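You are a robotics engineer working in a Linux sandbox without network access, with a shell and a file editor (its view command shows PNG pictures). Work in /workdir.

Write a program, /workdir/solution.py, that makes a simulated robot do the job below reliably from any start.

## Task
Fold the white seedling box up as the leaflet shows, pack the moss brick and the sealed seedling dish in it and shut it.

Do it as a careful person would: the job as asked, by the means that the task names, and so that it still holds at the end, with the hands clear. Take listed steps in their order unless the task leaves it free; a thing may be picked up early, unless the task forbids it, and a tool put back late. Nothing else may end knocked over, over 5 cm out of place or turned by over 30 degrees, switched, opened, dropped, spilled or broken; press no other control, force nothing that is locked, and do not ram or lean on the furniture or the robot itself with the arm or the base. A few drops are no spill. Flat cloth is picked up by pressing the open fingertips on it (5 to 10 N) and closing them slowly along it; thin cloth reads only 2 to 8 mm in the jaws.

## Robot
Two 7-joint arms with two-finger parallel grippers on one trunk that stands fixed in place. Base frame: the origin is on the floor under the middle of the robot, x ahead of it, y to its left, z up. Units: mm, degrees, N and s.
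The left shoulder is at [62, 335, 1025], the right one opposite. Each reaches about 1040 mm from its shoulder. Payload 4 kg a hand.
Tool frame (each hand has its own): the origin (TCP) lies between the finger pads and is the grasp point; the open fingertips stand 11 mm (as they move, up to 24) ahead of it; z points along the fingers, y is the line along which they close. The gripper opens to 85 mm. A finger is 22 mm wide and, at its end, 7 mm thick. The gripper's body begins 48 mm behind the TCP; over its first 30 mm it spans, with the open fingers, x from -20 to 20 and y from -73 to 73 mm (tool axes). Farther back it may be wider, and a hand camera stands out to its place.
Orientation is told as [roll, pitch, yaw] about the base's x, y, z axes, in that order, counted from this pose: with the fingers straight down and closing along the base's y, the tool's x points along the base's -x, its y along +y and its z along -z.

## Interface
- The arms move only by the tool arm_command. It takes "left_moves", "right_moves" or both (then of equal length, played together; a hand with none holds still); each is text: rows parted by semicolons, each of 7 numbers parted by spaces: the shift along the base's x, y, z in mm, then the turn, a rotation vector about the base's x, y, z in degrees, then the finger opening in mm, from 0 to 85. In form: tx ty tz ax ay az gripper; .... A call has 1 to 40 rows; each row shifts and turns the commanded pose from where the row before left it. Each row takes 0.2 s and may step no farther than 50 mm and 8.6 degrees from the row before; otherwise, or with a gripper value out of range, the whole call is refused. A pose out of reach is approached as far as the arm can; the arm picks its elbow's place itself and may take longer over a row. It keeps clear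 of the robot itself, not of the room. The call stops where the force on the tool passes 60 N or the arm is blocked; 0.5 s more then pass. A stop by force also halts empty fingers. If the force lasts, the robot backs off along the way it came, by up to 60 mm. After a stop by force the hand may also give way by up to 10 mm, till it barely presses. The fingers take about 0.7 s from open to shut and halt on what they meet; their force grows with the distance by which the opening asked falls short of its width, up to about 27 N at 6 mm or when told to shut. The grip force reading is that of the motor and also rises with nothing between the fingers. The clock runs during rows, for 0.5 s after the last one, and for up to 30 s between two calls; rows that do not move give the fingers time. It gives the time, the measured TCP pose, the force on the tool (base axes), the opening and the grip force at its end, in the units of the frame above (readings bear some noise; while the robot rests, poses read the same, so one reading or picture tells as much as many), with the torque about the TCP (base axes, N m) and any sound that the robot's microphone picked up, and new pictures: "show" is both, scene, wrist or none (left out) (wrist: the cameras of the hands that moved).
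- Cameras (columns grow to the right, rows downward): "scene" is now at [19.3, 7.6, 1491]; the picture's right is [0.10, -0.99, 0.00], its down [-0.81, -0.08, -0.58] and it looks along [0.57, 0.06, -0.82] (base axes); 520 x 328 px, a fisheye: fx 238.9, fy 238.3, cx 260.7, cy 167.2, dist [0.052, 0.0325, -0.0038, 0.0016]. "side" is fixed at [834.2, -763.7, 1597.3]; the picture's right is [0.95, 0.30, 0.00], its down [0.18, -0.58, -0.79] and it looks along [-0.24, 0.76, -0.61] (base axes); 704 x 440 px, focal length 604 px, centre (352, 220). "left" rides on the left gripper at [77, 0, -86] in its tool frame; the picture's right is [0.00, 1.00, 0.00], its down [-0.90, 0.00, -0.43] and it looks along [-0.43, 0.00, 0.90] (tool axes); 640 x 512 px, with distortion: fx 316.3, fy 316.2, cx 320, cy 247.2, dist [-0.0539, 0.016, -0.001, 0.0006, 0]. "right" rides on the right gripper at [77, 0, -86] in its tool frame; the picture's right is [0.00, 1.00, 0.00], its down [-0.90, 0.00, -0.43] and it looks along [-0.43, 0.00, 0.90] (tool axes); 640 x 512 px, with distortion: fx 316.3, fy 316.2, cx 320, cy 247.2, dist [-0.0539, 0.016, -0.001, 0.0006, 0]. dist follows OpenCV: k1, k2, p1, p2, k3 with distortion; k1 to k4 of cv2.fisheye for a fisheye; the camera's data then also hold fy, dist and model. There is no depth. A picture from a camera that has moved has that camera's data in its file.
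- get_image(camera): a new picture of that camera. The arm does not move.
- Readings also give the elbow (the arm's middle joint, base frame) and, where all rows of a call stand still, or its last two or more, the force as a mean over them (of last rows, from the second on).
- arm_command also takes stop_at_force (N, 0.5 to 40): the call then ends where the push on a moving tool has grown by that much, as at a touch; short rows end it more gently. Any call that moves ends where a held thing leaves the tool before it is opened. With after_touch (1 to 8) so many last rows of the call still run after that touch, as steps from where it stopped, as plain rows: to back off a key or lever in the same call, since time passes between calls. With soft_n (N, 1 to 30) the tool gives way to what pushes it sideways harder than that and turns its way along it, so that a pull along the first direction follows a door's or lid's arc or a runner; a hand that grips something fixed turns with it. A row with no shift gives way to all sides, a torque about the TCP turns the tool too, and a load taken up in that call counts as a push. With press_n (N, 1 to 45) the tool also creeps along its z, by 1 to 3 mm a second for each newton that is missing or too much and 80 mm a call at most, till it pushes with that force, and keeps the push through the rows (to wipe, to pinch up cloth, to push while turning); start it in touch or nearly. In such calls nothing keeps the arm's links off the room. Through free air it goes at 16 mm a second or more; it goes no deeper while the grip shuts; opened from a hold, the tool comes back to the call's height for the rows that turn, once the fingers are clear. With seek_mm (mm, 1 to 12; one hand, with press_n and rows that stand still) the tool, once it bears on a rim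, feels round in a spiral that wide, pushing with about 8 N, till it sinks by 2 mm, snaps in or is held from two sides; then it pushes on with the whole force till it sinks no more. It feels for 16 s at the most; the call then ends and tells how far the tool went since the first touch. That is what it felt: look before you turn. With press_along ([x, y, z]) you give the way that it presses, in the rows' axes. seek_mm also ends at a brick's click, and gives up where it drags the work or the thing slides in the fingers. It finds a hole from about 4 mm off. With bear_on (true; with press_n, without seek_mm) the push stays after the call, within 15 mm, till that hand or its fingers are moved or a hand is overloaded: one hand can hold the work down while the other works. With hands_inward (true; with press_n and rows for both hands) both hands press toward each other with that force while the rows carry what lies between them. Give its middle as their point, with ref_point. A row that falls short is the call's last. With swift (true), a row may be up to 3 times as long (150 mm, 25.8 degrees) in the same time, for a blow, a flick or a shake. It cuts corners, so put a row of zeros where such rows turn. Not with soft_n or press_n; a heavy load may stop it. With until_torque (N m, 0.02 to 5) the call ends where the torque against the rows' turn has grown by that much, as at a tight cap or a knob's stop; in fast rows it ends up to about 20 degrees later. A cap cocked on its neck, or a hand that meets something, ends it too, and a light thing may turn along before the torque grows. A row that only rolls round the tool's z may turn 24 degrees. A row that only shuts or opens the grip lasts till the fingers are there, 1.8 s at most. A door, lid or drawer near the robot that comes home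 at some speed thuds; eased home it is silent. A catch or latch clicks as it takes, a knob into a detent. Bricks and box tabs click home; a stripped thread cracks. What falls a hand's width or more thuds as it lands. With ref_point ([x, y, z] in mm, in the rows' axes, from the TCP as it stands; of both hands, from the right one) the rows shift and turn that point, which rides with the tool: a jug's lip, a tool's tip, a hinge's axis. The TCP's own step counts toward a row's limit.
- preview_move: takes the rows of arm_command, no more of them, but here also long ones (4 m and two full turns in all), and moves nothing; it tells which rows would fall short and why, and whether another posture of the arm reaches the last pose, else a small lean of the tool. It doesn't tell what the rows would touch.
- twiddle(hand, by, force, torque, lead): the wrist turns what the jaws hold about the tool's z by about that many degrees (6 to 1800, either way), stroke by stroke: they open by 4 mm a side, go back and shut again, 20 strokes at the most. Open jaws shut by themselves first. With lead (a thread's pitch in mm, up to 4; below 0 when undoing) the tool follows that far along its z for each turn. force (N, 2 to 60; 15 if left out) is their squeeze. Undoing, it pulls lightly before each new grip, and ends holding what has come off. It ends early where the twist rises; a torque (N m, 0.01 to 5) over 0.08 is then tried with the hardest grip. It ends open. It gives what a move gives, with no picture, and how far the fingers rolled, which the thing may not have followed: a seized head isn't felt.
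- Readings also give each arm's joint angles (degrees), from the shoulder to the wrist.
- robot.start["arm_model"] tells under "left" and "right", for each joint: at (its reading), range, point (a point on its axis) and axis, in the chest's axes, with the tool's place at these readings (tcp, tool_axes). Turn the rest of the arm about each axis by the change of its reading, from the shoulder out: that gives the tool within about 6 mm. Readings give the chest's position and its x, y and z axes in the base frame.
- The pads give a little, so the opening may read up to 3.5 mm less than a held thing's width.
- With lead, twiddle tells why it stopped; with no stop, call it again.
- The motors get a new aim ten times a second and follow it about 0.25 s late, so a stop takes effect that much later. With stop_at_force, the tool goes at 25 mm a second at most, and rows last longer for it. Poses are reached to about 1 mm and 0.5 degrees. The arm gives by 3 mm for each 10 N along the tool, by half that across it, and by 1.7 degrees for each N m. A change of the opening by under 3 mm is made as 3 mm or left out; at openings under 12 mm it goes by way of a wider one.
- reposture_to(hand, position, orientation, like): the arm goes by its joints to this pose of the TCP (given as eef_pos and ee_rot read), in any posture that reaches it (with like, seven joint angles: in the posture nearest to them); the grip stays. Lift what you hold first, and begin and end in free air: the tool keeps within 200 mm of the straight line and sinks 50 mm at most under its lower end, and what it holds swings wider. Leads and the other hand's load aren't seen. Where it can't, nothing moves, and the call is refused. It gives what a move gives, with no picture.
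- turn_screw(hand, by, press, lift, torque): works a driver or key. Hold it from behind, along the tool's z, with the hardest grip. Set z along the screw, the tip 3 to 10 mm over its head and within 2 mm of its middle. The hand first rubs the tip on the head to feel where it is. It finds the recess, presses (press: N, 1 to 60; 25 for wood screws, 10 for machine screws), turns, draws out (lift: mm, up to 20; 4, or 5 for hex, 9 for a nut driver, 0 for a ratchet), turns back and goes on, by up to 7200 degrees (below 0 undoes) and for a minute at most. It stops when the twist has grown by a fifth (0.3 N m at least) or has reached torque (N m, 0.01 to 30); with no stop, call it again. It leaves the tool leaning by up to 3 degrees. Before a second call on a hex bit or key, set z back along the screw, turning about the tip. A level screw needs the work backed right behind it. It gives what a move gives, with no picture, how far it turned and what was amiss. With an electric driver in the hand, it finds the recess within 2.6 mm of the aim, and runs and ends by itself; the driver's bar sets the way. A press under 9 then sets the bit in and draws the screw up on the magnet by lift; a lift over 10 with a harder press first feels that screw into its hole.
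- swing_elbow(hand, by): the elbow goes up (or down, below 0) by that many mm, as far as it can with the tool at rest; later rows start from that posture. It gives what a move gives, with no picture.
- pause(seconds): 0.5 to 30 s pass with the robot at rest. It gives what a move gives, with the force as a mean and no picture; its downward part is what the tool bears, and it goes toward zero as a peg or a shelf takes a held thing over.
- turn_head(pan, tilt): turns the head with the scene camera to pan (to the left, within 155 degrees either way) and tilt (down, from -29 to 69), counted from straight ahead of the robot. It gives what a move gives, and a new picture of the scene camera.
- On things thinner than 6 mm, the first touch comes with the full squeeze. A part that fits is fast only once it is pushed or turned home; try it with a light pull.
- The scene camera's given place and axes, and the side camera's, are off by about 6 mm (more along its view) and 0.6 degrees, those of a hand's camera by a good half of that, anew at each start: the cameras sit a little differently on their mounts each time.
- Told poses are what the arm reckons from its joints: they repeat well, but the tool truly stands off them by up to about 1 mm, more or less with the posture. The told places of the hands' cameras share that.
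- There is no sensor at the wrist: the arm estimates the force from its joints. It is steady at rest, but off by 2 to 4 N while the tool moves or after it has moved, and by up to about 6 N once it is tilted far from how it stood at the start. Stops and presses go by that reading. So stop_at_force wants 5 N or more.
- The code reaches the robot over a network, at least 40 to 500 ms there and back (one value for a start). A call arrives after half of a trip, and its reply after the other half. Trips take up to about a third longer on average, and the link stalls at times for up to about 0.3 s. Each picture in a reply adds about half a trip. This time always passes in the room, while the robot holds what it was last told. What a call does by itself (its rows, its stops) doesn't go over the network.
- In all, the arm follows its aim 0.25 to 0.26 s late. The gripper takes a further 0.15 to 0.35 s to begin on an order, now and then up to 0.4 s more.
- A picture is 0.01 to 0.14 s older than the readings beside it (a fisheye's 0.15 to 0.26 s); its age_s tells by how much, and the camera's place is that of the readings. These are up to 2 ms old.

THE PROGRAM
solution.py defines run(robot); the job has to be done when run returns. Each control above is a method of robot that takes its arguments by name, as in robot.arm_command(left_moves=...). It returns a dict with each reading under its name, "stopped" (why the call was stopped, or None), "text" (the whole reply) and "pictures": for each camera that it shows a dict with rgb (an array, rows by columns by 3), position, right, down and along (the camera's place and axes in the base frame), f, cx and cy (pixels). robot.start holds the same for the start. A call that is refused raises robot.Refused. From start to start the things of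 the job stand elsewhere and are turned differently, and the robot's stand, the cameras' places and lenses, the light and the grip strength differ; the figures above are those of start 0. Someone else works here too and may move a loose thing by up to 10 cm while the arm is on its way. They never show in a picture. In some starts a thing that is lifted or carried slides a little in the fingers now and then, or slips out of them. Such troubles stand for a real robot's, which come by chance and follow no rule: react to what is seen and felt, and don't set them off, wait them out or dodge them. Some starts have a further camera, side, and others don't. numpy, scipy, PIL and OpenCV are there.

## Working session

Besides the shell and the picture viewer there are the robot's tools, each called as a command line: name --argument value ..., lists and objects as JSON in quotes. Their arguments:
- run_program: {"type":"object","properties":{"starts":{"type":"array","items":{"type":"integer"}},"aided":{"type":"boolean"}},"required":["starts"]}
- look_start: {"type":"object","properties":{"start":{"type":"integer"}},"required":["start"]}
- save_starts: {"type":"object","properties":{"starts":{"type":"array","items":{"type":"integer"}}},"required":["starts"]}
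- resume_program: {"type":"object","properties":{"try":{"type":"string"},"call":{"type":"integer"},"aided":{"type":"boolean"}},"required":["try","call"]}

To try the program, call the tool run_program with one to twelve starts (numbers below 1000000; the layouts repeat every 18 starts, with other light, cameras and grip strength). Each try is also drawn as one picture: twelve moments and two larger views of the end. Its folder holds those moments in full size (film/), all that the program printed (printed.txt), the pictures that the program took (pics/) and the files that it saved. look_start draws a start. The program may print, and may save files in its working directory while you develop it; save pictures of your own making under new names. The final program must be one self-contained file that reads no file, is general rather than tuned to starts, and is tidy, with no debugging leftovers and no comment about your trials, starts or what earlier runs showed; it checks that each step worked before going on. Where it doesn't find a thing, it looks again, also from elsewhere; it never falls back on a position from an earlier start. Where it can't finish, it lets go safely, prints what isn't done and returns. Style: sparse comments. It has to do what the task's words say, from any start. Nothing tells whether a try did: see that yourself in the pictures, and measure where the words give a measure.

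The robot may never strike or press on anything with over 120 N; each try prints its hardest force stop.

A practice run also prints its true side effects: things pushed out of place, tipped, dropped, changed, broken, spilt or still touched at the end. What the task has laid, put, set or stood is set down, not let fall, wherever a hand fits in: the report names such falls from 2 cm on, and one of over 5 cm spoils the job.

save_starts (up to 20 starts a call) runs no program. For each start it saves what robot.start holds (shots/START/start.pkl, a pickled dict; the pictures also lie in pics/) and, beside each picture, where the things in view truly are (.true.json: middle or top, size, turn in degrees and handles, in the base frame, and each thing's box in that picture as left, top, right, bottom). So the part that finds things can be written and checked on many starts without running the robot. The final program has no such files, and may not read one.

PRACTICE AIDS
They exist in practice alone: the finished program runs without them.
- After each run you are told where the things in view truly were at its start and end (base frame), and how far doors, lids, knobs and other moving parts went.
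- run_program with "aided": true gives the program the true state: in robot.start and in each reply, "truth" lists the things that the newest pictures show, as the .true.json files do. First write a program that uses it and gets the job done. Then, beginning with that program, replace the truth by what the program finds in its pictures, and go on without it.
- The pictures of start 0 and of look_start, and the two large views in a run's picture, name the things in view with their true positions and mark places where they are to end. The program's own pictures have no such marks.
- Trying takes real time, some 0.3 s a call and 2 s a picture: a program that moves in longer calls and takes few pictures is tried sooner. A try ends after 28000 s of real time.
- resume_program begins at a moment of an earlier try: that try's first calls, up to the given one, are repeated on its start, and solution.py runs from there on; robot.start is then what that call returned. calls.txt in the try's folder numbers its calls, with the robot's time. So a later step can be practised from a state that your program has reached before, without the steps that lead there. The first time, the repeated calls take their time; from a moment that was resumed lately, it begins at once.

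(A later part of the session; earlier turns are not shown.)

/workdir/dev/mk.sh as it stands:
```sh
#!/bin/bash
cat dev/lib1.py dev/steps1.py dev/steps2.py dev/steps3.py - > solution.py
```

resume_program --try "runs/155_start52" --call 123 --aided true

```text
start 52: the program ran to its end; ended at 363 s after 32 calls; force stops 0; side effects: seedling box is still touched; seedling box front is still touched; seedling box inner is still touched; picture: runs/158_start52/film.png
truly, at the start (base frame, mm): white seedling box middle [383.0, -232.0, 741.0], turned -115.0 degrees; moss brick middle [332.0, -479.0, 748.0], turned 49.0 degrees; white seedling box inside top [384.0, -232.0, 743.0], turned -115.0 degrees; sealed seedling dish middle [600.0, -475.0, 748.0], turned 46.0 degrees; clear dome middle [505.0, -640.0, 790.0], turned -90.0 degrees; red vent plug middle [345.0, -585.0, 750.0], turned 90.0 degrees; red vent plug middle [345.0, -650.0, 750.0], turned 90.0 degrees; white seedling box left front ear middle [347.0, -97.0, 741.0], turned to -0.0 degrees (shut 90.0, open 0.0); black gauge tube middle [375.0, -720.0, 762.0], turned 90.0 degrees; white seedling box left side middle [428.0, -135.0, 741.0], turned to 0.0 degrees (shut 90.0, open 0.0); orange float middle [305.0, -720.0, 773.0], turned 90.0 degrees; white seedling box right back ear middle [416.0, -365.0, 741.0], turned to 0.0 degrees (shut 90.0, open 0.0); white seedling box right lid wing middle [497.0, -393.0, 741.0], turned to 0.0 degrees (shut 90.0, open 0.0); white seedling box front wall middle [304.0, -195.0, 741.0], turned to -0.0 degrees (shut 90.0, open 0.0); white seedling box wall top middle [282.0, -185.0, 741.0], turned to -0.0 degrees (shut 90.0, open 0.0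); white seedling box inner wall middle [261.0, -175.0, 741.0], turned to 0.0 degrees (shut 90.0, open 0.0)
truly, at the end (base frame, mm): white seedling box middle [468.0, -289.0, 748.0], turned -36.0 degrees; moss brick middle [332.0, -479.0, 748.0], turned 49.0 degrees; white seedling box inside top [470.0, -287.0, 749.0], turned -36.0 degrees; sealed seedling dish middle [600.0, -475.0, 748.0], turned 46.0 degrees; white seedling box wall top middle [433.0, -337.0, 798.0], turned to 27.0 degrees (shut 90.0, open 0.0); white seedling box inner wall middle [437.0, -332.0, 781.0], turned to 134.0 degrees (shut 90.0, open 0.0); white seedling box right front ear middle [481.0, -374.0, 774.0], turned to 90.1 degrees (shut 90.0, open 0.0); white seedling box front wall middle [431.0, -340.0, 775.0], turned to 90.7 degrees (shut 90.0, open 0.0); white seedling box left back ear middle [457.0, -199.0, 761.0], turned to 87.1 degrees (shut 90.0, open 0.0); white seedling box left side middle [400.0, -236.0, 769.0], turned to 91.9 degrees (shut 90.0, open 0.0); white seedling box back wall middle [520.0, -219.0, 741.0], turned to 6.0 degrees (shut 90.0, open 0.0); white seedling box right side middle [539.0, -338.0, 769.0], turned to 91.6 degrees (shut 90.0, open 0.0); white seedling box right back ear middle [558.0, -272.0, 761.0], turned to 86.6 degrees (shut 90.0, open 0.0); white seedling box left front ear middle [384.0, -302.0, 774.0], turned to 90.1 degrees (shut 90.0, open 0.0); white seedling box lid middle [568.0, -153.0, 742.0], turned to -0.3 degrees (shut 90.0, open 0.0); white seedling box left lid wing middle [492.0, -93.0, 741.0], turned to 0.0 degrees (shut 90.0, open 0.0)
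truly, parts that move: white seedling box left front ear turns from 90 (shut) to 0 (open) degrees: -0 at the start, -75.5 to 112.3 on the way, 90.1 at the end; white seedling box left side turns from 90 (shut) to 0 (open) degrees: 0 at the start, 0 to 159.6 on the way, 91.9 at the end; white seedling box right back ear turns from 90 (shut) to 0 (open) degrees: 0 at the start, -74.7 to 112.3 on the way, 86.6 at the end; white seedling box right lid wing turns from 90 (shut) to 0 (open) degrees: 0 at the start, 0 to 0 on the way, 0 at the end; white seedling box front wall turns from 90 (shut) to 0 (open) degrees: -0 at the start, -0.2 to 90.8 on the way, 90.7 at the end; white seedling box wall top turns from 90 (shut) to 0 (open) degrees: -0 at the start, -0 to 28.3 on the way, 27 at the end; white seedling box inner wall turns from 90 (shut) to 0 (open) degrees: 0 at the start, 0 to 139.4 on the way, 134 at the end; white seedling box right side turns from 90 (shut) to 0 (open) degrees: 0 at the start, 0 to 159.4 on the way, 91.6 at the end
  4 @466,-281,-36 FRO 38 INN 30 lbe 87 lfe 88 ls 92 rbe 87 rfe 88 rs 92
  9 @468,-284,-36 
   11 wipe r [ 26.6 -37.1  52.8] [ 0.8 -0.5  3.3] g 0.0 FRO 91 INN 73 lfe 90 rfe 90 TOP 15
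   13 straddle r [ 26.4 -60.3  21.7] [1.1 7.4 4.9] g 19.6 @468,-286,-36 INN 139 TOP 13
   15 caught r [ 26.4 -61.9  21.7] [0.5 5.2 4.8] g 17.0 INN 137 TOP 21
   17 caught r [ 26.4 -62.6  21.7] [ 0.8  5.5 -3.2] g 16.3 TOP 24
   19 caught r [ 26.6 -63.6  21.8] [ 1.2  5.2 -7.7] g 15.9 INN 134 TOP 26
   21 caught r [ 26.9 -63.7  24.7] [  2.3   1.9 -12.1] g 15.5 
   23 caught r [ 26.9 -63.5  28.1] [  3.4   2.7 -12.7] g 15.2 @468,-288,-36 BAC 3
   25 caught r [ 26.7 -63.6  34.2] [  3.    2.4 -13.1] g 14.4 
   27 caught r [ 26.8 -64.1  37.8] [  2.8   0.8 -12.8] g 12.9 
   29 caught r [ 27.  -63.5  40.6] [  3.2   2.7 -14.2] g 12.9 
   31 squeezed r [ 26.7 -63.   43.4] [  4.    4.4 -14.4] g 12.9 BAC 6
the front wall is not between the fingers
```

```bash
cd /workdir; wc -l src/*; cat mk.sh dev/full.sh dev/res.sh; cat src/a_base.py src/b_arms.py
```

```text
    59 src/a_base.py
   296 src/b_arms.py
   154 src/c_box.py
   272 src/d_vision.py
   165 src/d_wbench.py
   129 src/d_xeyes.py
   170 src/e_plan.py
   437 src/f_steps.py
   146 src/f_zpack.py
   101 src/g_job.py
   127 src/x_dev.py
  2056 total
#!/bin/bash
cd /workdir; cat src/[a-g]_*.py src/x_dev.py - > solution.py
#!/bin/bash
cd /workdir; ./mk.sh <<E
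def run(robot):
    TRUST[0] = ${1:-False}; J = dev(robot); J.run(); ${2:-pass}
E
#!/bin/bash
# res.sh RUN VERBOSE 'body'
cd /workdir; (python3 dev/st.py $1; cat <<E
def run(robot):
    J = dev(robot, STATE); VERBOSE[0] = $2; A, E, F, P = J.arms, J.eyes, J.folder, J.packer
    try:
        ${3:-J.work(Counter())}
    except Trouble as e: print(e)
    away(J)
E
) | ./mk.sh
"""Fold the seedling box, pack the moss brick and the dish, and shut the lid.

Box frame: origin on the table under the middle of the box's floor, u to its right,
v toward the lid, z up. Units are mm, degrees and N.
"""
import copy
import re
from collections import Counter, namedtuple

import cv2
import numpy as np
from scipy import ndimage
from scipy.spatial.transform import Rotation

X, Y, Z = np.eye(3)
SIDE = {'right': 1, 'left': -1}
OTHER = {'right': 'left', 'left': 'right'}
TABLE = 740.0

Pose = namedtuple('Pose', 'p R g')


class Trouble(Exception):
    """A step did not go as it should."""


def unit(v):
    v = np.asarray(v, float)
    return v / np.linalg.norm(v, axis=-1, keepdims=True)


def cs(angle):
    return np.cos(np.radians(angle)), np.sin(np.radians(angle))


def wrap(angle, period=360):
    return (angle + period / 2) % period - period / 2


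def excess(value, limit, scale):
    return (np.maximum(value - limit, 0) / scale) ** 2


def heading(v):
    return np.degrees(np.arctan2(v[..., 1], v[..., 0]))


def turned(vector):
    return Rotation.from_rotvec(np.array(vector, float), degrees=True).as_matrix()


def turn_between(R0, R1):
    return Rotation.from_matrix(R1 @ R0.T).as_rotvec(degrees=True)


def spin(angle):
    c, s = cs(angle)
    return np.array([[c, -s, 0], [s, c, 0], [0, 0, 1]])


# ---------------------------------------------------------------- arms

DOWN = np.diag([1.0, -1.0, -1.0])
RPY_ZERO = np.diag([-1.0, 1.0, -1.0])
OUTER, INNER, MIDDLE = (11, 0, 0), (-11, 0, 0), (0, 0, 0)  # fingertip edges: camera side, far side
CAMERA = np.array([77, 0, -86])
SWIVEL = 30


def tool(azimuth, lean_u=0, lean_v=0):
    """Fingers down, camera toward `azimuth`, wrist leaning toward +u and +v."""
    return turned(-lean_v * X) @ turned(lean_u * Y) @ spin(azimuth) @ DOWN


def tool_angles(R):
    lean_u = np.degrees(np.arcsin(-R[0, 2]))
    lean_v = np.degrees(np.arctan2(-R[1, 2], -R[2, 2]))
    return np.array([heading(DOWN @ tool(0, lean_u, lean_v).T @ R[:, 0]), lean_u, lean_v])


def finger_reach(opening):
    """How far the fingertips stand ahead of the TCP."""
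    return np.sqrt(57.5 ** 2 - (opening / 2 - 5.5) ** 2) - 33


def hand_spheres(pose):
    """The gripper, its camera and the wrist as rows of x, y, z, radius."""
    p, R, g = pose
    tip, half = finger_reach(min(g, 85)), g / 2
    chains = [[(0, s * (half + 3), tip - 4, 12), (0, s * (half + 8), tip - 38, 15), (0, s * (half / 3 + 42), -62, 23)] for s in (-1, 1)]
    chains += [[(0, 0, -80, 36), (0, 0, -190, 48), (0, 0, -310, 55)]]
    spheres = np.vstack([np.linspace(a, b, 4) for chain in chains for a, b in zip(chain, chain[1:])] + [(84, 0, -98, 27)])
    return np.c_[p + spheres[:, :3] @ R.T, spheres[:, 3]]


class Frame:
    """A frame on the table, mirrored so that hand `a` works on its +u side and `b` on the other."""

    def __init__(self, place, a='right'):
        self.a, self.b = a, OTHER[a]
        self.origin = np.array([place[0], place[1], TABLE])
        self.axes = spin(place[2]) @ np.diag([SIDE[a], 1, 1])

    def __call__(self, u, v, z, R, g=0, edge=MIDDLE):
        """The pose that puts this edge of the fingertips at (u, v, z)."""
        offset = R @ (np.array(edge, float) + finger_reach(g) * Z)
        return Pose(self.origin + self.axes @ (np.array([u, v, z], float) - offset),
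                    self.axes @ R @ np.diag([1, SIDE[self.a], 1]), g)

    def way(self, u, v, z):
        return self.axes @ np.array([u, v, z], float)

    def local(self, point):
        return self.axes.T @ (point - self.origin)


class Linkage:
    """Kinematics of one arm."""

    def __init__(self, model, chest, side):
        self.side = side
        self.zero, self.range = np.array(model['at']), np.array(model['range'])
        self.points, self.axes = np.array(model['point']) + chest, np.array(model['axis'])
        self.tcp, self.R = np.array(model['tcp']) + chest, np.array(model['tool_axes']).T
        self.shoulder = self.points[1]
        self.upper, self.fore, self.hand = np.linalg.norm(
            np.diff([*self.points[1::2], self.tcp], axis=0), axis=1)

    def forward(self, q):
        R, t, points, axes = np.eye(3), np.zeros(3), [], []
        for point, axis, angle in zip(self.points, self.axes, q - self.zero):
            points.append(R @ point + t)
            axes.append(R @ axis)
            Q = turned(unit(axis) * angle)
            t, R = t + R @ (point - Q @ point), R @ Q
        return R @ self.tcp + t, R @ self.R, np.array(points), np.array(axes)

    def circle(self, wrist):
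        along = unit(wrist - self.shoulder)
        up = unit(Z - along[..., 2:] * along)
        return along, up, self.side * np.cross(along, up)

    def swivel(self, q):
        """The elbow's angle outward from straight above the line from shoulder to wrist."""
        points = self.forward(q)[2]
        _, up, out = self.circle(points[5])
        arm = points[3] - self.shoulder
        return np.degrees(np.arctan2(arm @ out, arm @ up))

    def posture(self, p, R):
        """Wrist, elbow, stretch and last joint's angle for TCP poses, with the elbow a little out."""
        wrist = p - self.hand * R[..., 2]
        stretch = np.linalg.norm(wrist - self.shoulder, axis=-1)
        along, up, out = self.circle(wrist)
        d = np.minimum(stretch, self.upper + self.fore - 1)[..., None]
        ahead = (self.upper ** 2 - self.fore ** 2 + d ** 2) / (2 * d)
        c, s = cs(SWIVEL)
        elbow = self.shoulder + ahead * along + np.sqrt(np.maximum(self.upper ** 2 - ahead ** 2, 0)) * (c * up + s * out)
        fore = wrist - elbow
        roll = np.degrees(np.arctan2((fore * R[..., 1]).sum(-1), (fore * R[..., 0]).sum(-1)))
        return wrist, elbow, stretch, self.side * roll

    def strain(self, p, R):
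        """How awkward TCP poses are: 0 is easy, from about 1 on the arm is near a limit."""
        wrist, _, stretch, roll = self.posture(p, R)
        return (excess(stretch, 675, 45) + excess(stretch, 718, 8) + excess(np.abs(roll), 135, 30) + excess(np.abs(roll), 165, 8)
                + excess(-stretch, -340, 60) + excess(-wrist[..., 0], -255, 45) + excess(self.side * wrist[..., 1], 150, 120))

    def within_reach(self, pose):
        """The pose, drawn level toward the shoulder if it is too far."""
        wrist, _, stretch, _ = self.posture(pose.p, pose.R)
        return pose._replace(p=pose.p + 1.3 * max(0, stretch - 720) * unit((self.shoulder - wrist) * [1, 1, 0]))

    def solve(self, p, R, q):
        q = np.array(q, float)
        for _ in range(60):
            tcp, axes_now, points, axes = self.forward(q)
            swivel = self.swivel(q)
            miss = np.r_[(p - tcp) / 300, np.radians(turn_between(axes_now, R)), np.radians(SWIVEL - swivel)]
            if np.abs(miss).max() < 2e-3:
                return q if np.all((q > self.range[:, 0]) & (q < self.range[:, 1])) else None
            slope = [10 * (self.swivel(q + 0.1 * d) - swivel) for d in np.eye(7)[:4]] + [0, 0, 0]
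            J = np.vstack([np.cross(axes, tcp - points).T / 300, axes.T, slope])
            step = np.degrees(J.T @ np.linalg.solve(J @ J.T + 1e-3 * np.eye(7), miss))
            q += step * min(1, 20 / np.abs(step).max())
        return None


class Arms:
    """Keeps the commanded poses and turns waypoints into rows."""

    def __init__(self, robot):
        self.robot, self.reply, self.clicks = robot, robot.start, 0
        chest = np.array(self.reply['chest position'])
        self.linkage = {h: Linkage(robot.start['arm_model'][h], chest, SIDE[h]) for h in SIDE}
        self.doubt = dict.fromkeys(SIDE, 0.2)
        self.aim = {h: self.measured(h)._replace(g=min(85.0, self.width(h))) for h in SIDE}

    def hear(self, reply):
        self.reply = reply
        self.clicks += len(re.findall('heard:.*click', reply['text']))

    def measured(self, h):
        R = Rotation.from_euler('xyz', self.reply[h + '_ee_rot'], degrees=True).as_matrix() @ RPY_ZERO
        return Pose(np.array(self.reply[h + '_eef_pos']), R, self.width(h))

    def width(self, h):
        return self.reply[h + '_grip_width']

    def force(self, h):
        return np.array(self.reply[h + '_ft_force'])

    def joints(self, h):
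        return np.array(self.reply[h + '_joint angles'])

    def wrist(self, h):
        return self.linkage[h].forward(self.joints(h))[2][5]

    def spheres(self):
        spheres = []
        for h in SIDE:
            shoulder, elbow, wrist = np.c_[self.linkage[h].forward(self.joints(h))[2][1::2], [60, 60, 55]]
            spheres += [hand_spheres(self.measured(h)), np.linspace(shoulder, elbow, 7), np.linspace(elbow, wrist, 6)]
        return np.vstack(spheres)

    def tip(self, h, edge=MIDDLE):
        p, R, g = self.measured(h)
        return p + R @ (np.array(edge) + finger_reach(min(g, 85)) * Z)

    def shifted(self, h, by=(0, 0, 0), g=None):
        p, R, now = self.aim[h]
        return Pose(p + by, R, now if g is None else g)

    def anchor(self, h):
        """Take the measured pose as the commanded one, which the robot has changed by itself."""
        self.aim[h] = self.measured(h)._replace(g=self.aim[h].g)
        self.doubt[h] = 100.0

    def settle(self, h):
        """In free air the measured place tells the commanded one."""
        gain = self.doubt[h] / (self.doubt[h] + 0.2)
        self.aim[h] = self.shifted(h, gain * (self.measured(h).p - self.aim[h].p))
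        self.doubt[h] = max(0.1, (1 - gain) * self.doubt[h])

    def rows(self, paths, step):
        rows = []
        now = {h: self.aim[h] for h in paths}
        for k in range(max(map(len, paths.values()))):
            goal = {h: path[min(k, len(path) - 1)] for h, path in paths.items()}
            leg = {h: np.r_[goal[h].p - now[h].p, turn_between(now[h].R, goal[h].R)] for h in paths}
            size = max(max(np.linalg.norm(d[:3]) / step, np.linalg.norm(d[3:]) / 8) for d in leg.values())
            n = max(1, int(np.ceil(size - 1e-6)))
            rows += [(k, {h: np.r_[leg[h] / n, goal[h].g] for h in paths})] * n
            now = goal
        return rows

    def play(self, paths, step=45, carrying=False, **options):
        """Run waypoints for one or both hands. True if a force that was asked for ended the move."""
        rows = self.rows(paths, step)
        for first in range(0, len(rows), 40):
            batch = rows[first:first + 40]
            moves = {h + '_moves': ';'.join(' '.join('%.3f' % x for x in row[h]) for _, row in batch) for h in paths}
            self.hear(self.robot.arm_command(**moves, **options))
            stopped = self.reply['stopped']
            last = re.search(r'row (\d+)', stopped or '')
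            batch = batch[:int(last.group(1))] if last else batch
            for h in paths:
                p, R, _ = self.aim[h]
                for _, row in batch:
                    p, R = p + row[h][:3], turned(row[h][3:6]) @ R
                self.aim[h] = Pose(p, R, batch[-1][1][h][6])
                if 'press_n' in options:
                    self.aim[h], self.doubt[h] = self.aim[h]._replace(p=self.measured(h).p), 100.0
            short = re.search(r'short by ([\d.]+) mm', self.reply['text'])
            if not stopped and not short:
                continue
            for h in paths:
                self.anchor(h)
            if stopped and 'as much as was asked' in stopped:
                return True
            if stopped and 'left the tool' in stopped and not carrying:
                rest = {h: path[min(batch[-1][0], len(path) - 1):] for h, path in paths.items()}
                return self.play(rest, step, **options)
            raise Trouble(stopped or 'a pose is out of reach')
        return False

    def move(self, h, *path, **options):
        return self.play({h: path}, **options)

    def free(self, h, *path, **options):
        """A move that ends in free air."""
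        self.move(h, *path, **options)
        self.settle(h)

    def grip(self, h, opening, **options):
        self.move(h, *[self.shifted(h, g=opening)] * 3, **options)

    def wait(self, seconds):
        self.hear(self.robot.pause(seconds=seconds))

    def bear(self, h, force, shear=(0, 0, 0)):
        rows = [self.shifted(h, share * np.array(shear)) for share in (0, 0, 0, 0.5, 1, 1)]
        self.move(h, *rows, press_n=force, press_along=[0, 0, -1], bear_on=True)

    def rise(self, h):
        path = [self.shifted(h, by * Z) for by in (20, max(20, TABLE + 200 - self.aim[h].p[2]))]
        self.free(h, *map(self.linkage[h].within_reach, path))

    def route(self, h, goal, height):
        """Up to `height`, across and down, rolling the way that the last joint allows."""
        start = self.aim[h]
        first, change = tool_angles(start.R), tool_angles(goal.R) - tool_angles(start.R)
        roll = SIDE[h] * (self.linkage[h].posture(goal.p, goal.R)[3] - self.joints(h)[6])
        change[0] = roll + wrap(change[0] - roll)
        p0, p1 = [np.r_[q.p[:2], max(q.p[2], TABLE + height + 24)] for q in (start, goal)]
        across = [Pose(p0 + (p1 - p0) * t, tool(*first + change * t), goal.g) for t in (0.25, 0.5, 0.75, 1)]
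        return [*map(self.linkage[h].within_reach, [start._replace(p=p0), *across]), goal]

    def travel(self, goals, height=0, **options):
        self.play({h: self.route(h, goal, height) for h, goal in goals.items()}, **options)
        for h in goals:
            self.settle(h)

    def park(self, *hands):
        poses = {h: Frame((410, 0, -90), h)(390, 0, 300, tool(5, 14), 85) for h in hands}
        self.travel(poses, 200)
        for h in hands:
            self.mind_elbow(h)

    def viewpoint(self, h, target, azimuth, distance):
        """An easy pose from which the hand's camera sees the target clear of the fingers."""
        leans = np.array([(u, v) for u in range(-40, 41, 10) for v in range(-40, 41, 10)])
        R = np.array([tool(azimuth, *lean) for lean in leans])
        p = target - R @ (CAMERA + distance * unit([-0.3, 0, 1]))
        best = np.argmin(self.linkage[h].strain(p, R) + (leans ** 2).sum(1) / 2500)
        return Pose(p[best], R[best], 85)

    def mind_elbow(self, h):
        """Bring an elbow that has wandered back to a little outward."""
        if 5 < self.linkage[h].swivel(self.joints(h)) < 75:
            return
        p, R, _ = self.aim[h]
        q = self.linkage[h].solve(p, R, self.joints(h))
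        if q is None:
            return
        rpy = Rotation.from_matrix(R @ RPY_ZERO).as_euler('xyz', degrees=True)
        try:
            self.reply = self.robot.reposture_to(hand=h, position=p.tolist(), orientation=rpy.tolist(), like=q.tolist())
        except self.robot.Refused:
            return
        if self.reply['stopped']:
            self.anchor(h)
        else:
            self.doubt[h] = 0.2
```

```bash
cd /workdir; cat src/f_steps.py
```

```text
# ---------------------------------------------------------------- folding

TIP_CORNERS = np.array([[x, s * y, z] for x in (-11, 11) for s in (-1, 1) for y, z in ((7, 0), (13, -6))], float)


def first_corner(R, normal):
    """The corner of the shut fingertips that first meets a face with this normal."""
    return TIP_CORNERS[np.argmin(TIP_CORNERS @ R.T @ normal)]


def front_point(front, top, inner, along, off=1.5):
    """(v, z) of a point on the outside of the inner front wall."""
    v, z = -HALF_V, CARD / 2
    for angle, length in ((front, WALL), (front + top, RIDGE), (front + top + inner, along)):
        c, s = cs(angle)
        v, z = v - length * c, z + length * s
    return v - off * s, z - off * c


def lid_point(*parts):
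    """(v, z) of a point on the outside of the lid or its flap, from (angle, length) of each panel."""
    v, z, total = HALF_V, CARD / 2, 0
    for angle, length in parts:
        total += angle
        c, s = cs(total)
        v, z = v + length * c, z + length * s
    return np.array([v + CARD / 2 * s, z - CARD / 2 * c])


class Folder:
    """The folds, each written for hand `a` on the +u side of a mirrored frame."""

    def __init__(self, arms, eyes, planner):
        self.arms, self.eyes, self.planner = arms, eyes, planner

    @property
    def box(self):
        return self.eyes.box

    def frame(self, a):
        return Frame(self.box.place, a)

    def look(self, a, *hands):
        self.eyes.look(hands or SIDE)
        return self.frame(a)

    def hold(self, h, pose, force):
        """Come down on the card, feeling for anything in the way, and keep it pressed down, braced against the other hand."""
        self.arms.move(h, pose._replace(p=np.r_[pose.p[:2], self.arms.aim[h].p[2]]))
        if self.arms.move(h, pose, stop_at_force=12) and self.arms.measured(h).p[2] > pose.p[2] + 6:
            raise Trouble('something is under the holding hand')
        self.arms.bear(h, force, 4 * unit((self.arms.aim[OTHER[h]].p - pose.p) * [1, 1, 0]))

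    def pinned(self, a, *hands):
        """The frame of a box that is held; it must still be where the holding hand expected it."""
        before = self.box
        w = self.look(a, *hands)
        if shifted_by(before, self.box) > 14:
            raise Trouble('the box has been moved')
        return w

    def let_go(self, h, rise=85):
        g = min(85, self.arms.aim[h].g + 8)
        self.arms.free(h, self.arms.shifted(h, 15 * Z, g), self.arms.shifted(h, rise * Z, g))

    def crease(self, h, at, width, start, end, dwell=0):
        """Raise a flat panel by its edge, then bend it to `end`. at(r, z, lean): r runs out from the fold.

        The longer the card is kept bent, the less it springs back.
        """
        arms = self.arms
        if start < 22:
            arms.move(h, at(width + 8, 70), at(width + 5, 8), at(width + 3.5, -4))
            arc = [at(3.5 + width * cs(t)[0], width * cs(t)[1]) for t in range(8, 49, 8)]
            inward = unit(at(0, 0).p - at(10, 0).p)
            self.note('down %s' % arms.force(OTHER[h]), h, INNER)
            unload = [at(width + 3.5, z) for z in (-4, -4, -3, -3, -2, -1.3, -0.6, 0, 1, 2.5)]
            arms.move(h, *unload, *arc, press_n=15, press_along=inward.tolist())
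            self.note('pried %s' % arms.force(OTHER[h]), h, INNER)
            arms.free(h, at(width + 12, 26))
        else:
            arms.move(h, at(width + 12, 70))

        def against(t):
            c, s = cs(t)
            if t <= 90:
                return at((width - 3 * c) * c + 1.5 * s, width * s - 11, max(0, t - 50) / 4)
            r = width - 11
            return at(r * c + 1.5 * s, 1.5 + r * s - 1.5 * c, np.clip(min((t - 50) / 4, (170 - t) / 2), 0, 20))

        arms.move(h, at(width + 8, 2), *map(against, range(20, end, 10)), against(end), against(end))
        if dwell:
            arms.wait(dwell)
        self.note('deepest', h, INNER)
        back = [against(t) for t in (150, 120, 100, 85) if t < end]
        arms.free(h, *back, at(15, 35, 15) if end > 160 else at(40, 35), at(40, 90))

    def fold_side(self, side):
        (a, b, swing), w = self.planner.hands_for('sides', side), self.frame(side)
        holder = swing @ tool(180, -22)
        self.eyes.expect({side + ' side': 95, side + ' front ear': -43, side + ' back ear': -43})
        self.arms.travel({a: w(150, 0, 100, tool(0)), b: w(-35, 0, 90, holder, 50, OUTER)}, 85)
        w = self.look(side)
        self.hold(b, w(-35, 0, 7, holder, 50, OUTER), 36)
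        w = self.pinned(side, a)
        self.crease(a, lambda r, z, lean=0: w(HALF_U + r, 0, z, tool(0, lean), 0, INNER),
                    WALL, self.box.angle[side + ' side'], 180, 7)
        self.let_go(b)
        self.eyes.judge()

    def fold_ears(self, side):
        """The back ear goes first: bending it leans the side out, which lifts the front ear clear of the slot."""
        arms, (a, b, swing), w = self.arms, self.planner.hands_for('sides', side), self.frame(side)
        holder, R = swing @ tool(180, -25), tool(0, 10)
        self.eyes.expect({side + ' side': 92, side + ' front ear': 87, side + ' back ear': 87})
        arms.travel({a: w(125, 0, 100, R), b: w(-40, 0, 90, holder, 20, OUTER)}, 85)
        w = self.look(side)
        self.hold(b, w(-40, 0, 7, holder, 20, OUTER), 36)
        w = self.pinned(side, a)

        def sweep(end):
            def along(*points):
                return [w(u, end * v, z, R) for u, v, z in points]

            # The rising finger keeps the ear's corner out of the creases that it has to cross.
            arc = [(96 - 38 * cs(t)[1], 70 + 38 * cs(t)[0], 5 + t / 7) for t in range(0, 61, 10)]
            arms.move(a, *along((146, 90, 80), (146, 90, 18), (140, 92, 5), (118, 100, 5)))
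            self.note('before arc', a)
            if arms.move(a, *along(*arc, (52, 84, 16), (47, 78, 19), (47, 64, 24)), stop_at_force=13):
                self.note('caught', a)
                arms.free(a, arms.shifted(a, w.way(3, 5 * end, 0)), arms.shifted(a, w.way(3, 5 * end, 70)))
                return False
            self.note('after arc', a)
            arms.free(a, *along((50, 42, 12), (58, 26, 9), (67, 18, 9), (73, 16, 9), (73, 16, 9), (48, 14, 12), (44, 14, 30), (44, 14, 80)))
            return True

        angle = self.box.angle
        ends = [1] * int(angle['back'] < 18) + [-1] * int(angle['front'] < 18 and angle[side + ' front ear'] < 82)
        if not any(all(map(sweep, ends)) for _ in range(3)):
            raise Trouble('an ear has caught')
        arms.free(a, *[w(u, 0, z, R, 0, INNER) for u, z in ((112, 80), (112, 28), (95, 28), (85, 28), (85, 28), (100, 30), (110, 100))])
        self.let_go(b)
        self.eyes.judge()

    def raise_front(self, a):
        """Pry the inner wall off the table, then lift the front wall by it."""
        arms, w = self.arms, self.frame(a)
        holder = tool(90, 0, 30)
        self.eyes.expect({'front': 41, 'top': 4, 'inner': 22}, {'top': 3, 'inner': 22})

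        def at(v, z, lean=0):
            return w(0, v, z, tool(90, 0, -lean), 0, OUTER)

        arms.travel({w.a: at(-165, 100), w.b: w(0, 5, 100, holder, 44, OUTER)}, 90)
        w = self.look(a)
        self.hold(w.b, w(0, 5, 7, holder, 44, OUTER), 42)
        w = self.pinned(a)
        rest = self.box.angle['inner']
        if rest < 17:
            arms.move(a, at(-162, 8), at(-158, -3.5), at(-153, -3), at(-150, -2))
            self.note('down', a, OUTER)
            was = 0
            for angles, dip in (((0, 0, 0, 0, 0, 2, 4, 7, 12, 18, 26), 5), ((32, 38, 44, 50, 55, 57), 32)):
                arc = [w.way(0, -39 * (cs(t)[0] - cs(was)[0]), 39 * (cs(t)[1] - cs(was)[1])) for t in angles]
                arms.move(a, *[arms.shifted(a, by) for by in arc], press_n=18,
                          press_along=w.way(0, cs(dip)[0], -cs(dip)[1]).tolist())
                was = angles[-1]
            arms.wait(4)
            self.note('pried', a, OUTER)
            arms.free(a, at(-156, 36), at(-180, 36))
            rest = 22

        def lift(front, top, inner, back=0):
            if front + top + inner < 70:
                v, z = front_point(front, top, inner, INNER_WALL, 0) + 15 * np.array([cs(20)[1], -cs(20)[0]])
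            else:
                v, z = front_point(front, top, inner, 23)
            return at(v - back, max(z, 8.5), 20)

        rising = [(0, 1, rest, 12), (0, 1, rest), *[(t, 13, rest + 15) for t in (12, 24, 36, 48, 60, 72, 84)]]
        arms.move(a, *[lift(*q) for q in [*rising, (60, 6, rest + 3), (40, 4, rest, 10)] for _ in range(3)])
        arms.free(a, at(-150, 110, 10))
        self.let_go(w.b, 90)
        self.eyes.judge()

    def roll_front(self, a):
        """Roll the front wall over the ears, squeeze it flat and press its tabs into the slots."""
        arms, w = self.arms, self.frame(a)
        holder, sprung = tool(90, 0, 26), [{'front': 52, 'top': 40, 'inner': 76}, {'front': 46, 'top': 10, 'inner': 45}]
        self.eyes.expect(*sprung)
        arms.travel({a: w(50, -120, 110, tool(0, 12)), w.b: w(-20, 25, 100, holder, 24, OUTER)}, 90)
        w = self.look(a)
        self.hold(w.b, w(-20, 25, 7, holder, 24, OUTER), 36)
        w = self.pinned(a)

        def finger(v, z, back):
            return w(27, v, z, tool(0, 8, back))

        def wipe(top, inner, along, back, deep):
            c, s = cs(90 + top + inner)
            normal, R = np.array([0, -s, -c]), tool(0, 8, back)
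            return finger(*front_point(90, top, inner, along, CARD / 2 - deep - R @ first_corner(R, normal) @ normal), back)

        def astride(inside, outside, z, back=0):
            gap = inside - outside
            return w(38, inside - gap / 2, z + gap / 2 * cs(back)[1], tool(0, 20, back), gap, OUTER)

        closing = (-40, -75, 29), (-46, -73, 23), (-50, -72, 16), (-55, -71, 15)
        if self.box.angle['top'] + self.box.angle['inner'] < 75:
            raising = (-165, 90, -10), (-160, 30, -18), (-138, 34, -18), (-118, 42, -15), (-98, 50, -9), (-82, 56, -3)
            wiping = (5, 25, 13, 0, 1), (10, 42, 17, 2, 3), (15, 52, 21, 6, 3.5), (20, 60, 25, 10, 3), (20, 70, 28, 13, 3)
            straddling = (-37, -37, 47, 12), (-36, -55, 46, 12), (-36, -68, 45, 12), (-35, -80, 44, 10), (-34, -77, 35, 3)
            arms.move(a, *[finger(*q) for q in raising], *[wipe(*q) for q in wiping for _ in range(2)])
        else:
            straddling = (-20, -82, 48, -18), (-7, -70, 56, -22), (-33, -70, 51, -22), (-35, -72, 39, -7)
            arms.move(a, *[astride(*q, -15) for q in ((-40, -115, 100), (-40, -115, 42), (-32, -98, 42))])
        self.note('wipe', a)
        arms.move(a, *[astride(*q) for q in (*straddling, *closing) for _ in range(3)])
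        self.note('straddle', a)
        arms.grip(a, 0)
        for _ in range(8):
            if 12 <= arms.width(a) < 26:  # the tabs have caught on the floor
                self.note('caught', a)
                arms.move(a, *[arms.shifted(a, 3 * Z)] * 3)
        self.note('squeezed', a)
        if not 6 < arms.width(a) < 12:
            raise Trouble('the front wall is not between the fingers')
        self.let_go(w.b, 70)
        if self.press_tabs(w):
            self.eyes.expect(LOCKED, *sprung)
        arms.bear(w.b, 5)
        self.note('eased', w.b)
        arms.grip(a, 36)
        arms.free(a, arms.shifted(a, w.way(12, 0, 35)), arms.shifted(a, w.way(35, 0, 95)))
        arms.free(w.b, arms.shifted(w.b, 60 * Z))
        self.eyes.judge()

    def press_tabs(self, w):
        """Both hands push the squeezed wall down till its tabs click. Easing the grip lets them find their slots."""
        arms, R = self.arms, tool(90, -20, 15)
        arms.free(w.b, w(-55, -62, 75, R), w(-55, -62, 54, R))
        clicks = arms.clicks
        for force in (25, 45):
            arms.bear(w.b, force)
        for _ in range(5):
            for force in (45, 2):
                arms.bear(w.a, force)
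                self.note('press', w.a)
            if arms.clicks > clicks:
                return True
            arms.grip(w.a, 14)
            arms.wait(2)
            self.note('eased', w.a)
            arms.grip(w.a, 0)
        return False

    def raise_back(self, a):
        """Hold the back wall down and tip the tray up against it."""
        arms, w = self.arms, self.frame(a)
        holder, R = tool(90, 0, 36), tool(90, 0, -20)
        self.eyes.expect({'back': 35}, tipped=True)

        def on_front(angle, far=131, high=30):
            c, s = cs(angle)
            return w(0, HALF_V - far * c + high * s, CARD / 2 + far * s + high * c, R, 0, OUTER)

        arms.travel({w.a: on_front(0, 150, 100), w.b: w(0, 103, 90, holder, 40, OUTER)}, 90)
        w = self.look(a)
        self.hold(w.b, w(0, 103, 7, holder, 40, OUTER), 30)
        w = self.pinned(a)
        arms.move(a, on_front(0, 150, 70), on_front(0, 145))
        if arms.move(a, *[on_front(t) for t in range(0, 51, 5)], stop_at_force=13):
            arms.free(a, on_front(0, 160))
            raise Trouble('a back ear keeps the tray from tipping')
        self.note('50', a, OUTER)
        arms.free(a, *[on_front(t) for t in range(55, 91, 5)], on_front(90),
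                  *[on_front(t, 134) for t in (80, 70, 60, 50, 42)], on_front(40, 175))
        self.let_go(w.b, 110)
        self.eyes.judge()

    def fold_wing(self, side):
        (a, b, swing), w = self.planner.hands_for('wings', side), self.frame(side)
        holder = swing @ tool(180, -25)
        self.eyes.expect({side + ' wing': 98})
        self.arms.travel({a: w(140, 180, 100, tool(0)), b: w(-35, 180, 90, holder, 30, OUTER)}, 85)
        w = self.look(side)
        self.hold(b, w(-35, 180, 7, holder, 30, OUTER), 36)
        w = self.pinned(side, a)
        self.crease(a, lambda r, z, lean=0: w(LID_U + r, 180, z, tool(0, lean), 0, INNER),
                    WING, self.box.angle[side + ' wing'], 185, 2.5)
        self.let_go(b)
        self.eyes.judge()

    def fold_flap(self, a):
        """Only a light crease: the flap's spring is what keeps the lid shut."""
        w = self.frame(a)
        holder = tool(0, 30)
        self.eyes.expect({'flap': 45})
        self.arms.travel({w.b: w(-30, 270, 100, tool(90)), w.a: w(32, 155, 90, holder, 20, OUTER)}, 85)
        w = self.look(a)
        self.hold(w.a, w(32, 155, 7, holder, 20, OUTER), 36)
        w = self.pinned(a, w.b)
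        self.crease(w.b, lambda r, z, lean=0: w(-18, FLAP_FOLD + r, z, tool(90, 0, lean), 0, INNER),
                    FLAP, self.box.angle['flap'], 100)
        self.arms.travel({w.b: w(-110, 220, 110, tool(135))})
        self.let_go(w.a)
        self.eyes.judge()

    def set_tray_down(self, h):
        arms, w = self.arms, self.frame(h)
        R = tool(90)
        self.eyes.expect({}, tipped=False)
        arms.travel({h: w(0, 60, 160, R)}, 150)
        arms.move(h, w(0, 28, 60, R))
        arms.move(h, w(0, 28, 5, R), step=6)
        arms.free(h, w(0, 0, 140, R))
        self.eyes.judge([h])

    def raise_lid(self, a):
        """Hand `a` holds the tray by a side while `b` brings the lid forward, till it holds it by its edge."""
        arms, w = self.arms, self.frame(a)
        R = tool(90, 0, 6)

        def on_side(out, g):
            return w(HALF_U, -35 - out * cs(25)[1], 26 + out * cs(25)[0], tool(270, 0, -25), g)

        def on_edge(back, lid, dv, dz):
            return w(-45, *lid_point((back, WALL), (lid, LID + 1.3)) + (dv, dz), R, 0, INNER)

        def behind(back, lid, along=110):
            return on_edge(back, lid, 0, -14) if back + lid < 89 else w(-45, *lid_point((back, WALL), (lid, along)), R, 0, INNER)

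        arms.travel({a: on_side(90, 30), w.b: w(-60, 215, 200, R)}, 190)
        w = self.look(a)
        arms.move(a, on_side(40, 30))
        if arms.move(a, on_side(0, 30), stop_at_force=8):
            raise Trouble('a finger has come down on something')
        arms.grip(a, 0)
        if arms.width(a) < 0.8:
            raise Trouble('the side wall is not between the fingers')
        arms.move(a, arms.shifted(a, -4 * Z))
        back, lid = self.box.angle['back'], min(self.box.angle['lid'], 30)
        arms.move(w.b, on_edge(back, lid, 22, 40), on_edge(back, lid, 22, -14), *[behind(t, lid) for t in np.linspace(back, 87, 8)],
                  *[behind(90, t) for t in np.arange(lid, 37, 6)], behind(90, 37, 117), behind(90, 38, 125), *[on_edge(90, 38, -9, -0.5)] * 2)
        self.note('seated %.1f' % arms.width(a), w.b)
        arms.grip(a, 20)
        arms.free(a, on_side(40, 20), w(150, -100, 110, tool(270, 0, -25)))
        arms.move(w.b, on_edge(90, 44, -9, -0.5), on_edge(90, 50, -9, -0.5))
        self.note('50', w.b)

    def shut_lid(self, a):
        """One finger guides the flap in behind the front wall, the other presses the lid; hand `b` backs the box."""
        arms, w = self.arms, self.frame(a)

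        def astride(v, z, lean=15):
            return w(44, v, z, tool(0, 6, -lean), 45, (0, 22.5, 0))

        def on_flap(lid, flap):
            return astride(*lid_point((90, WALL), (lid, LID), (flap, 22)))

        def backstop(v, z):
            return w(0, v, z, tool(90, 0, 12), 80, INNER)

        self.eyes.expect(SHUT, {'back': 52, 'lid': 46, 'flap': 52}, {'back': 48, 'lid': 22})
        self.raise_lid(a)
        w = self.frame(a)
        arms.travel({a: w(130, -60, 160, tool(0, 6, -15), 45)})
        arms.move(a, astride(-48, 145), on_flap(51, 55))
        self.note('taken', a)
        arms.move(w.b, arms.shifted(w.b, w.way(0, 5, 20)), w(-45, 60, 140, tool(90, 0, 12), 80))
        arms.move(w.b, backstop(90, 80), backstop(78, 32), backstop(67.5, 32))
        self.note('backstop', w.b)
        give, inward = 0, w.way(0, 1, 0)
        for q in [(56, 72), (62, 86), (66, 99), (69, 107), (69, 107), (72, 105), (75, 103)]:
            pose = on_flap(*q)
            arms.move(a, pose._replace(p=pose.p + give * inward))
            give = min(12, give + (pose.p - arms.measured(a).p + arms.measured(w.b).p - backstop(67.5, 32).p) @ inward)
            self.note('tuck %.1f' % give, a)
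        arms.move(a, astride(give - 55, 49), astride(give / 2 - 57, 48, 8), astride(-58, 46, 0), astride(-59, 43, 0), stop_at_force=25)
        self.note('down', a)
        if arms.tip(a)[2] > TABLE + 49:
            raise Trouble('the flap is not inside the front wall')
        arms.play({a: [astride(-60, 60, 0), astride(-75, 150, 0)], w.b: [backstop(90, 40), backstop(100, 150)]})
        self.eyes.judge()

    def press_lid(self, h):
        """Push home a lid whose flap is already behind the front wall."""
        w, R = self.frame(h), tool(0)
        self.eyes.expect(SHUT)
        self.arms.travel({h: w(20, -35, 150, R)}, 120)
        w = self.look(h, h)
        self.arms.move(h, w(20, -35, 85, R))
        self.arms.move(h, w(20, -35, 42, R), stop_at_force=35)
        self.arms.free(h, w(20, -35, 150, R))
        self.eyes.judge([h])

    def slide(self, shift):
        """Press a fingertip on the flat blank and draw it over the table. It lags behind the finger."""
        arms, start = self.arms, self.box.place
        h = 'left' if start[1] > 0 else 'right'

        def on_floor(z):
            return Pose(np.r_[laid_out(self.box.place[None], [(0, 54)])[0, 0], TABLE + finger_reach(0) + z], tool(-30 * SIDE[h]), 0)

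        arms.park(OTHER[h])
        arms.travel({h: on_floor(90)}, 85)
        self.look(h, h)
        self.hold(h, on_floor(5), 15)
        arms.move(h, arms.shifted(h, shift), step=6, press_n=15)
        arms.free(h, arms.shifted(h, 140 * Z))
        self.eyes.box = self.box.but(self.box.place + 0.85 * shift)
        self.eyes.look([h], 30)

    def drag(self, h, pinch, way):
        """Take the box by a raised side and draw it over the table."""
        arms = self.arms

        def on_side(place, out, g):
            p, R = (part[0] for part in carried(pinch, place[None]))
            return Pose(p - out * R[:, 2], R, g)

        arms.park(OTHER[h])
        arms.travel({h: on_side(self.box.place, 85, 30)}, max(85, self.box.height() + 15))
        arms.mind_elbow(h)
        self.pinned(h, h)
        arms.move(h, on_side(self.box.place, 30, 30))
        if arms.move(h, on_side(self.box.place, 0, 30), stop_at_force=8):
            raise Trouble('a finger has come down on something')
        arms.grip(h, 0)
        if arms.width(h) < 0.8:
            raise Trouble('the side wall is not between the fingers')
        arms.move(h, *[on_side(place, 0, 0) for place in way], step=20)
        arms.grip(h, 30)
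        arms.free(h, on_side(way[-1], 30, 30), on_side(way[-1], 85, 30))
        self.eyes.box = self.box.but(way[-1])
        self.look(h, h)
```

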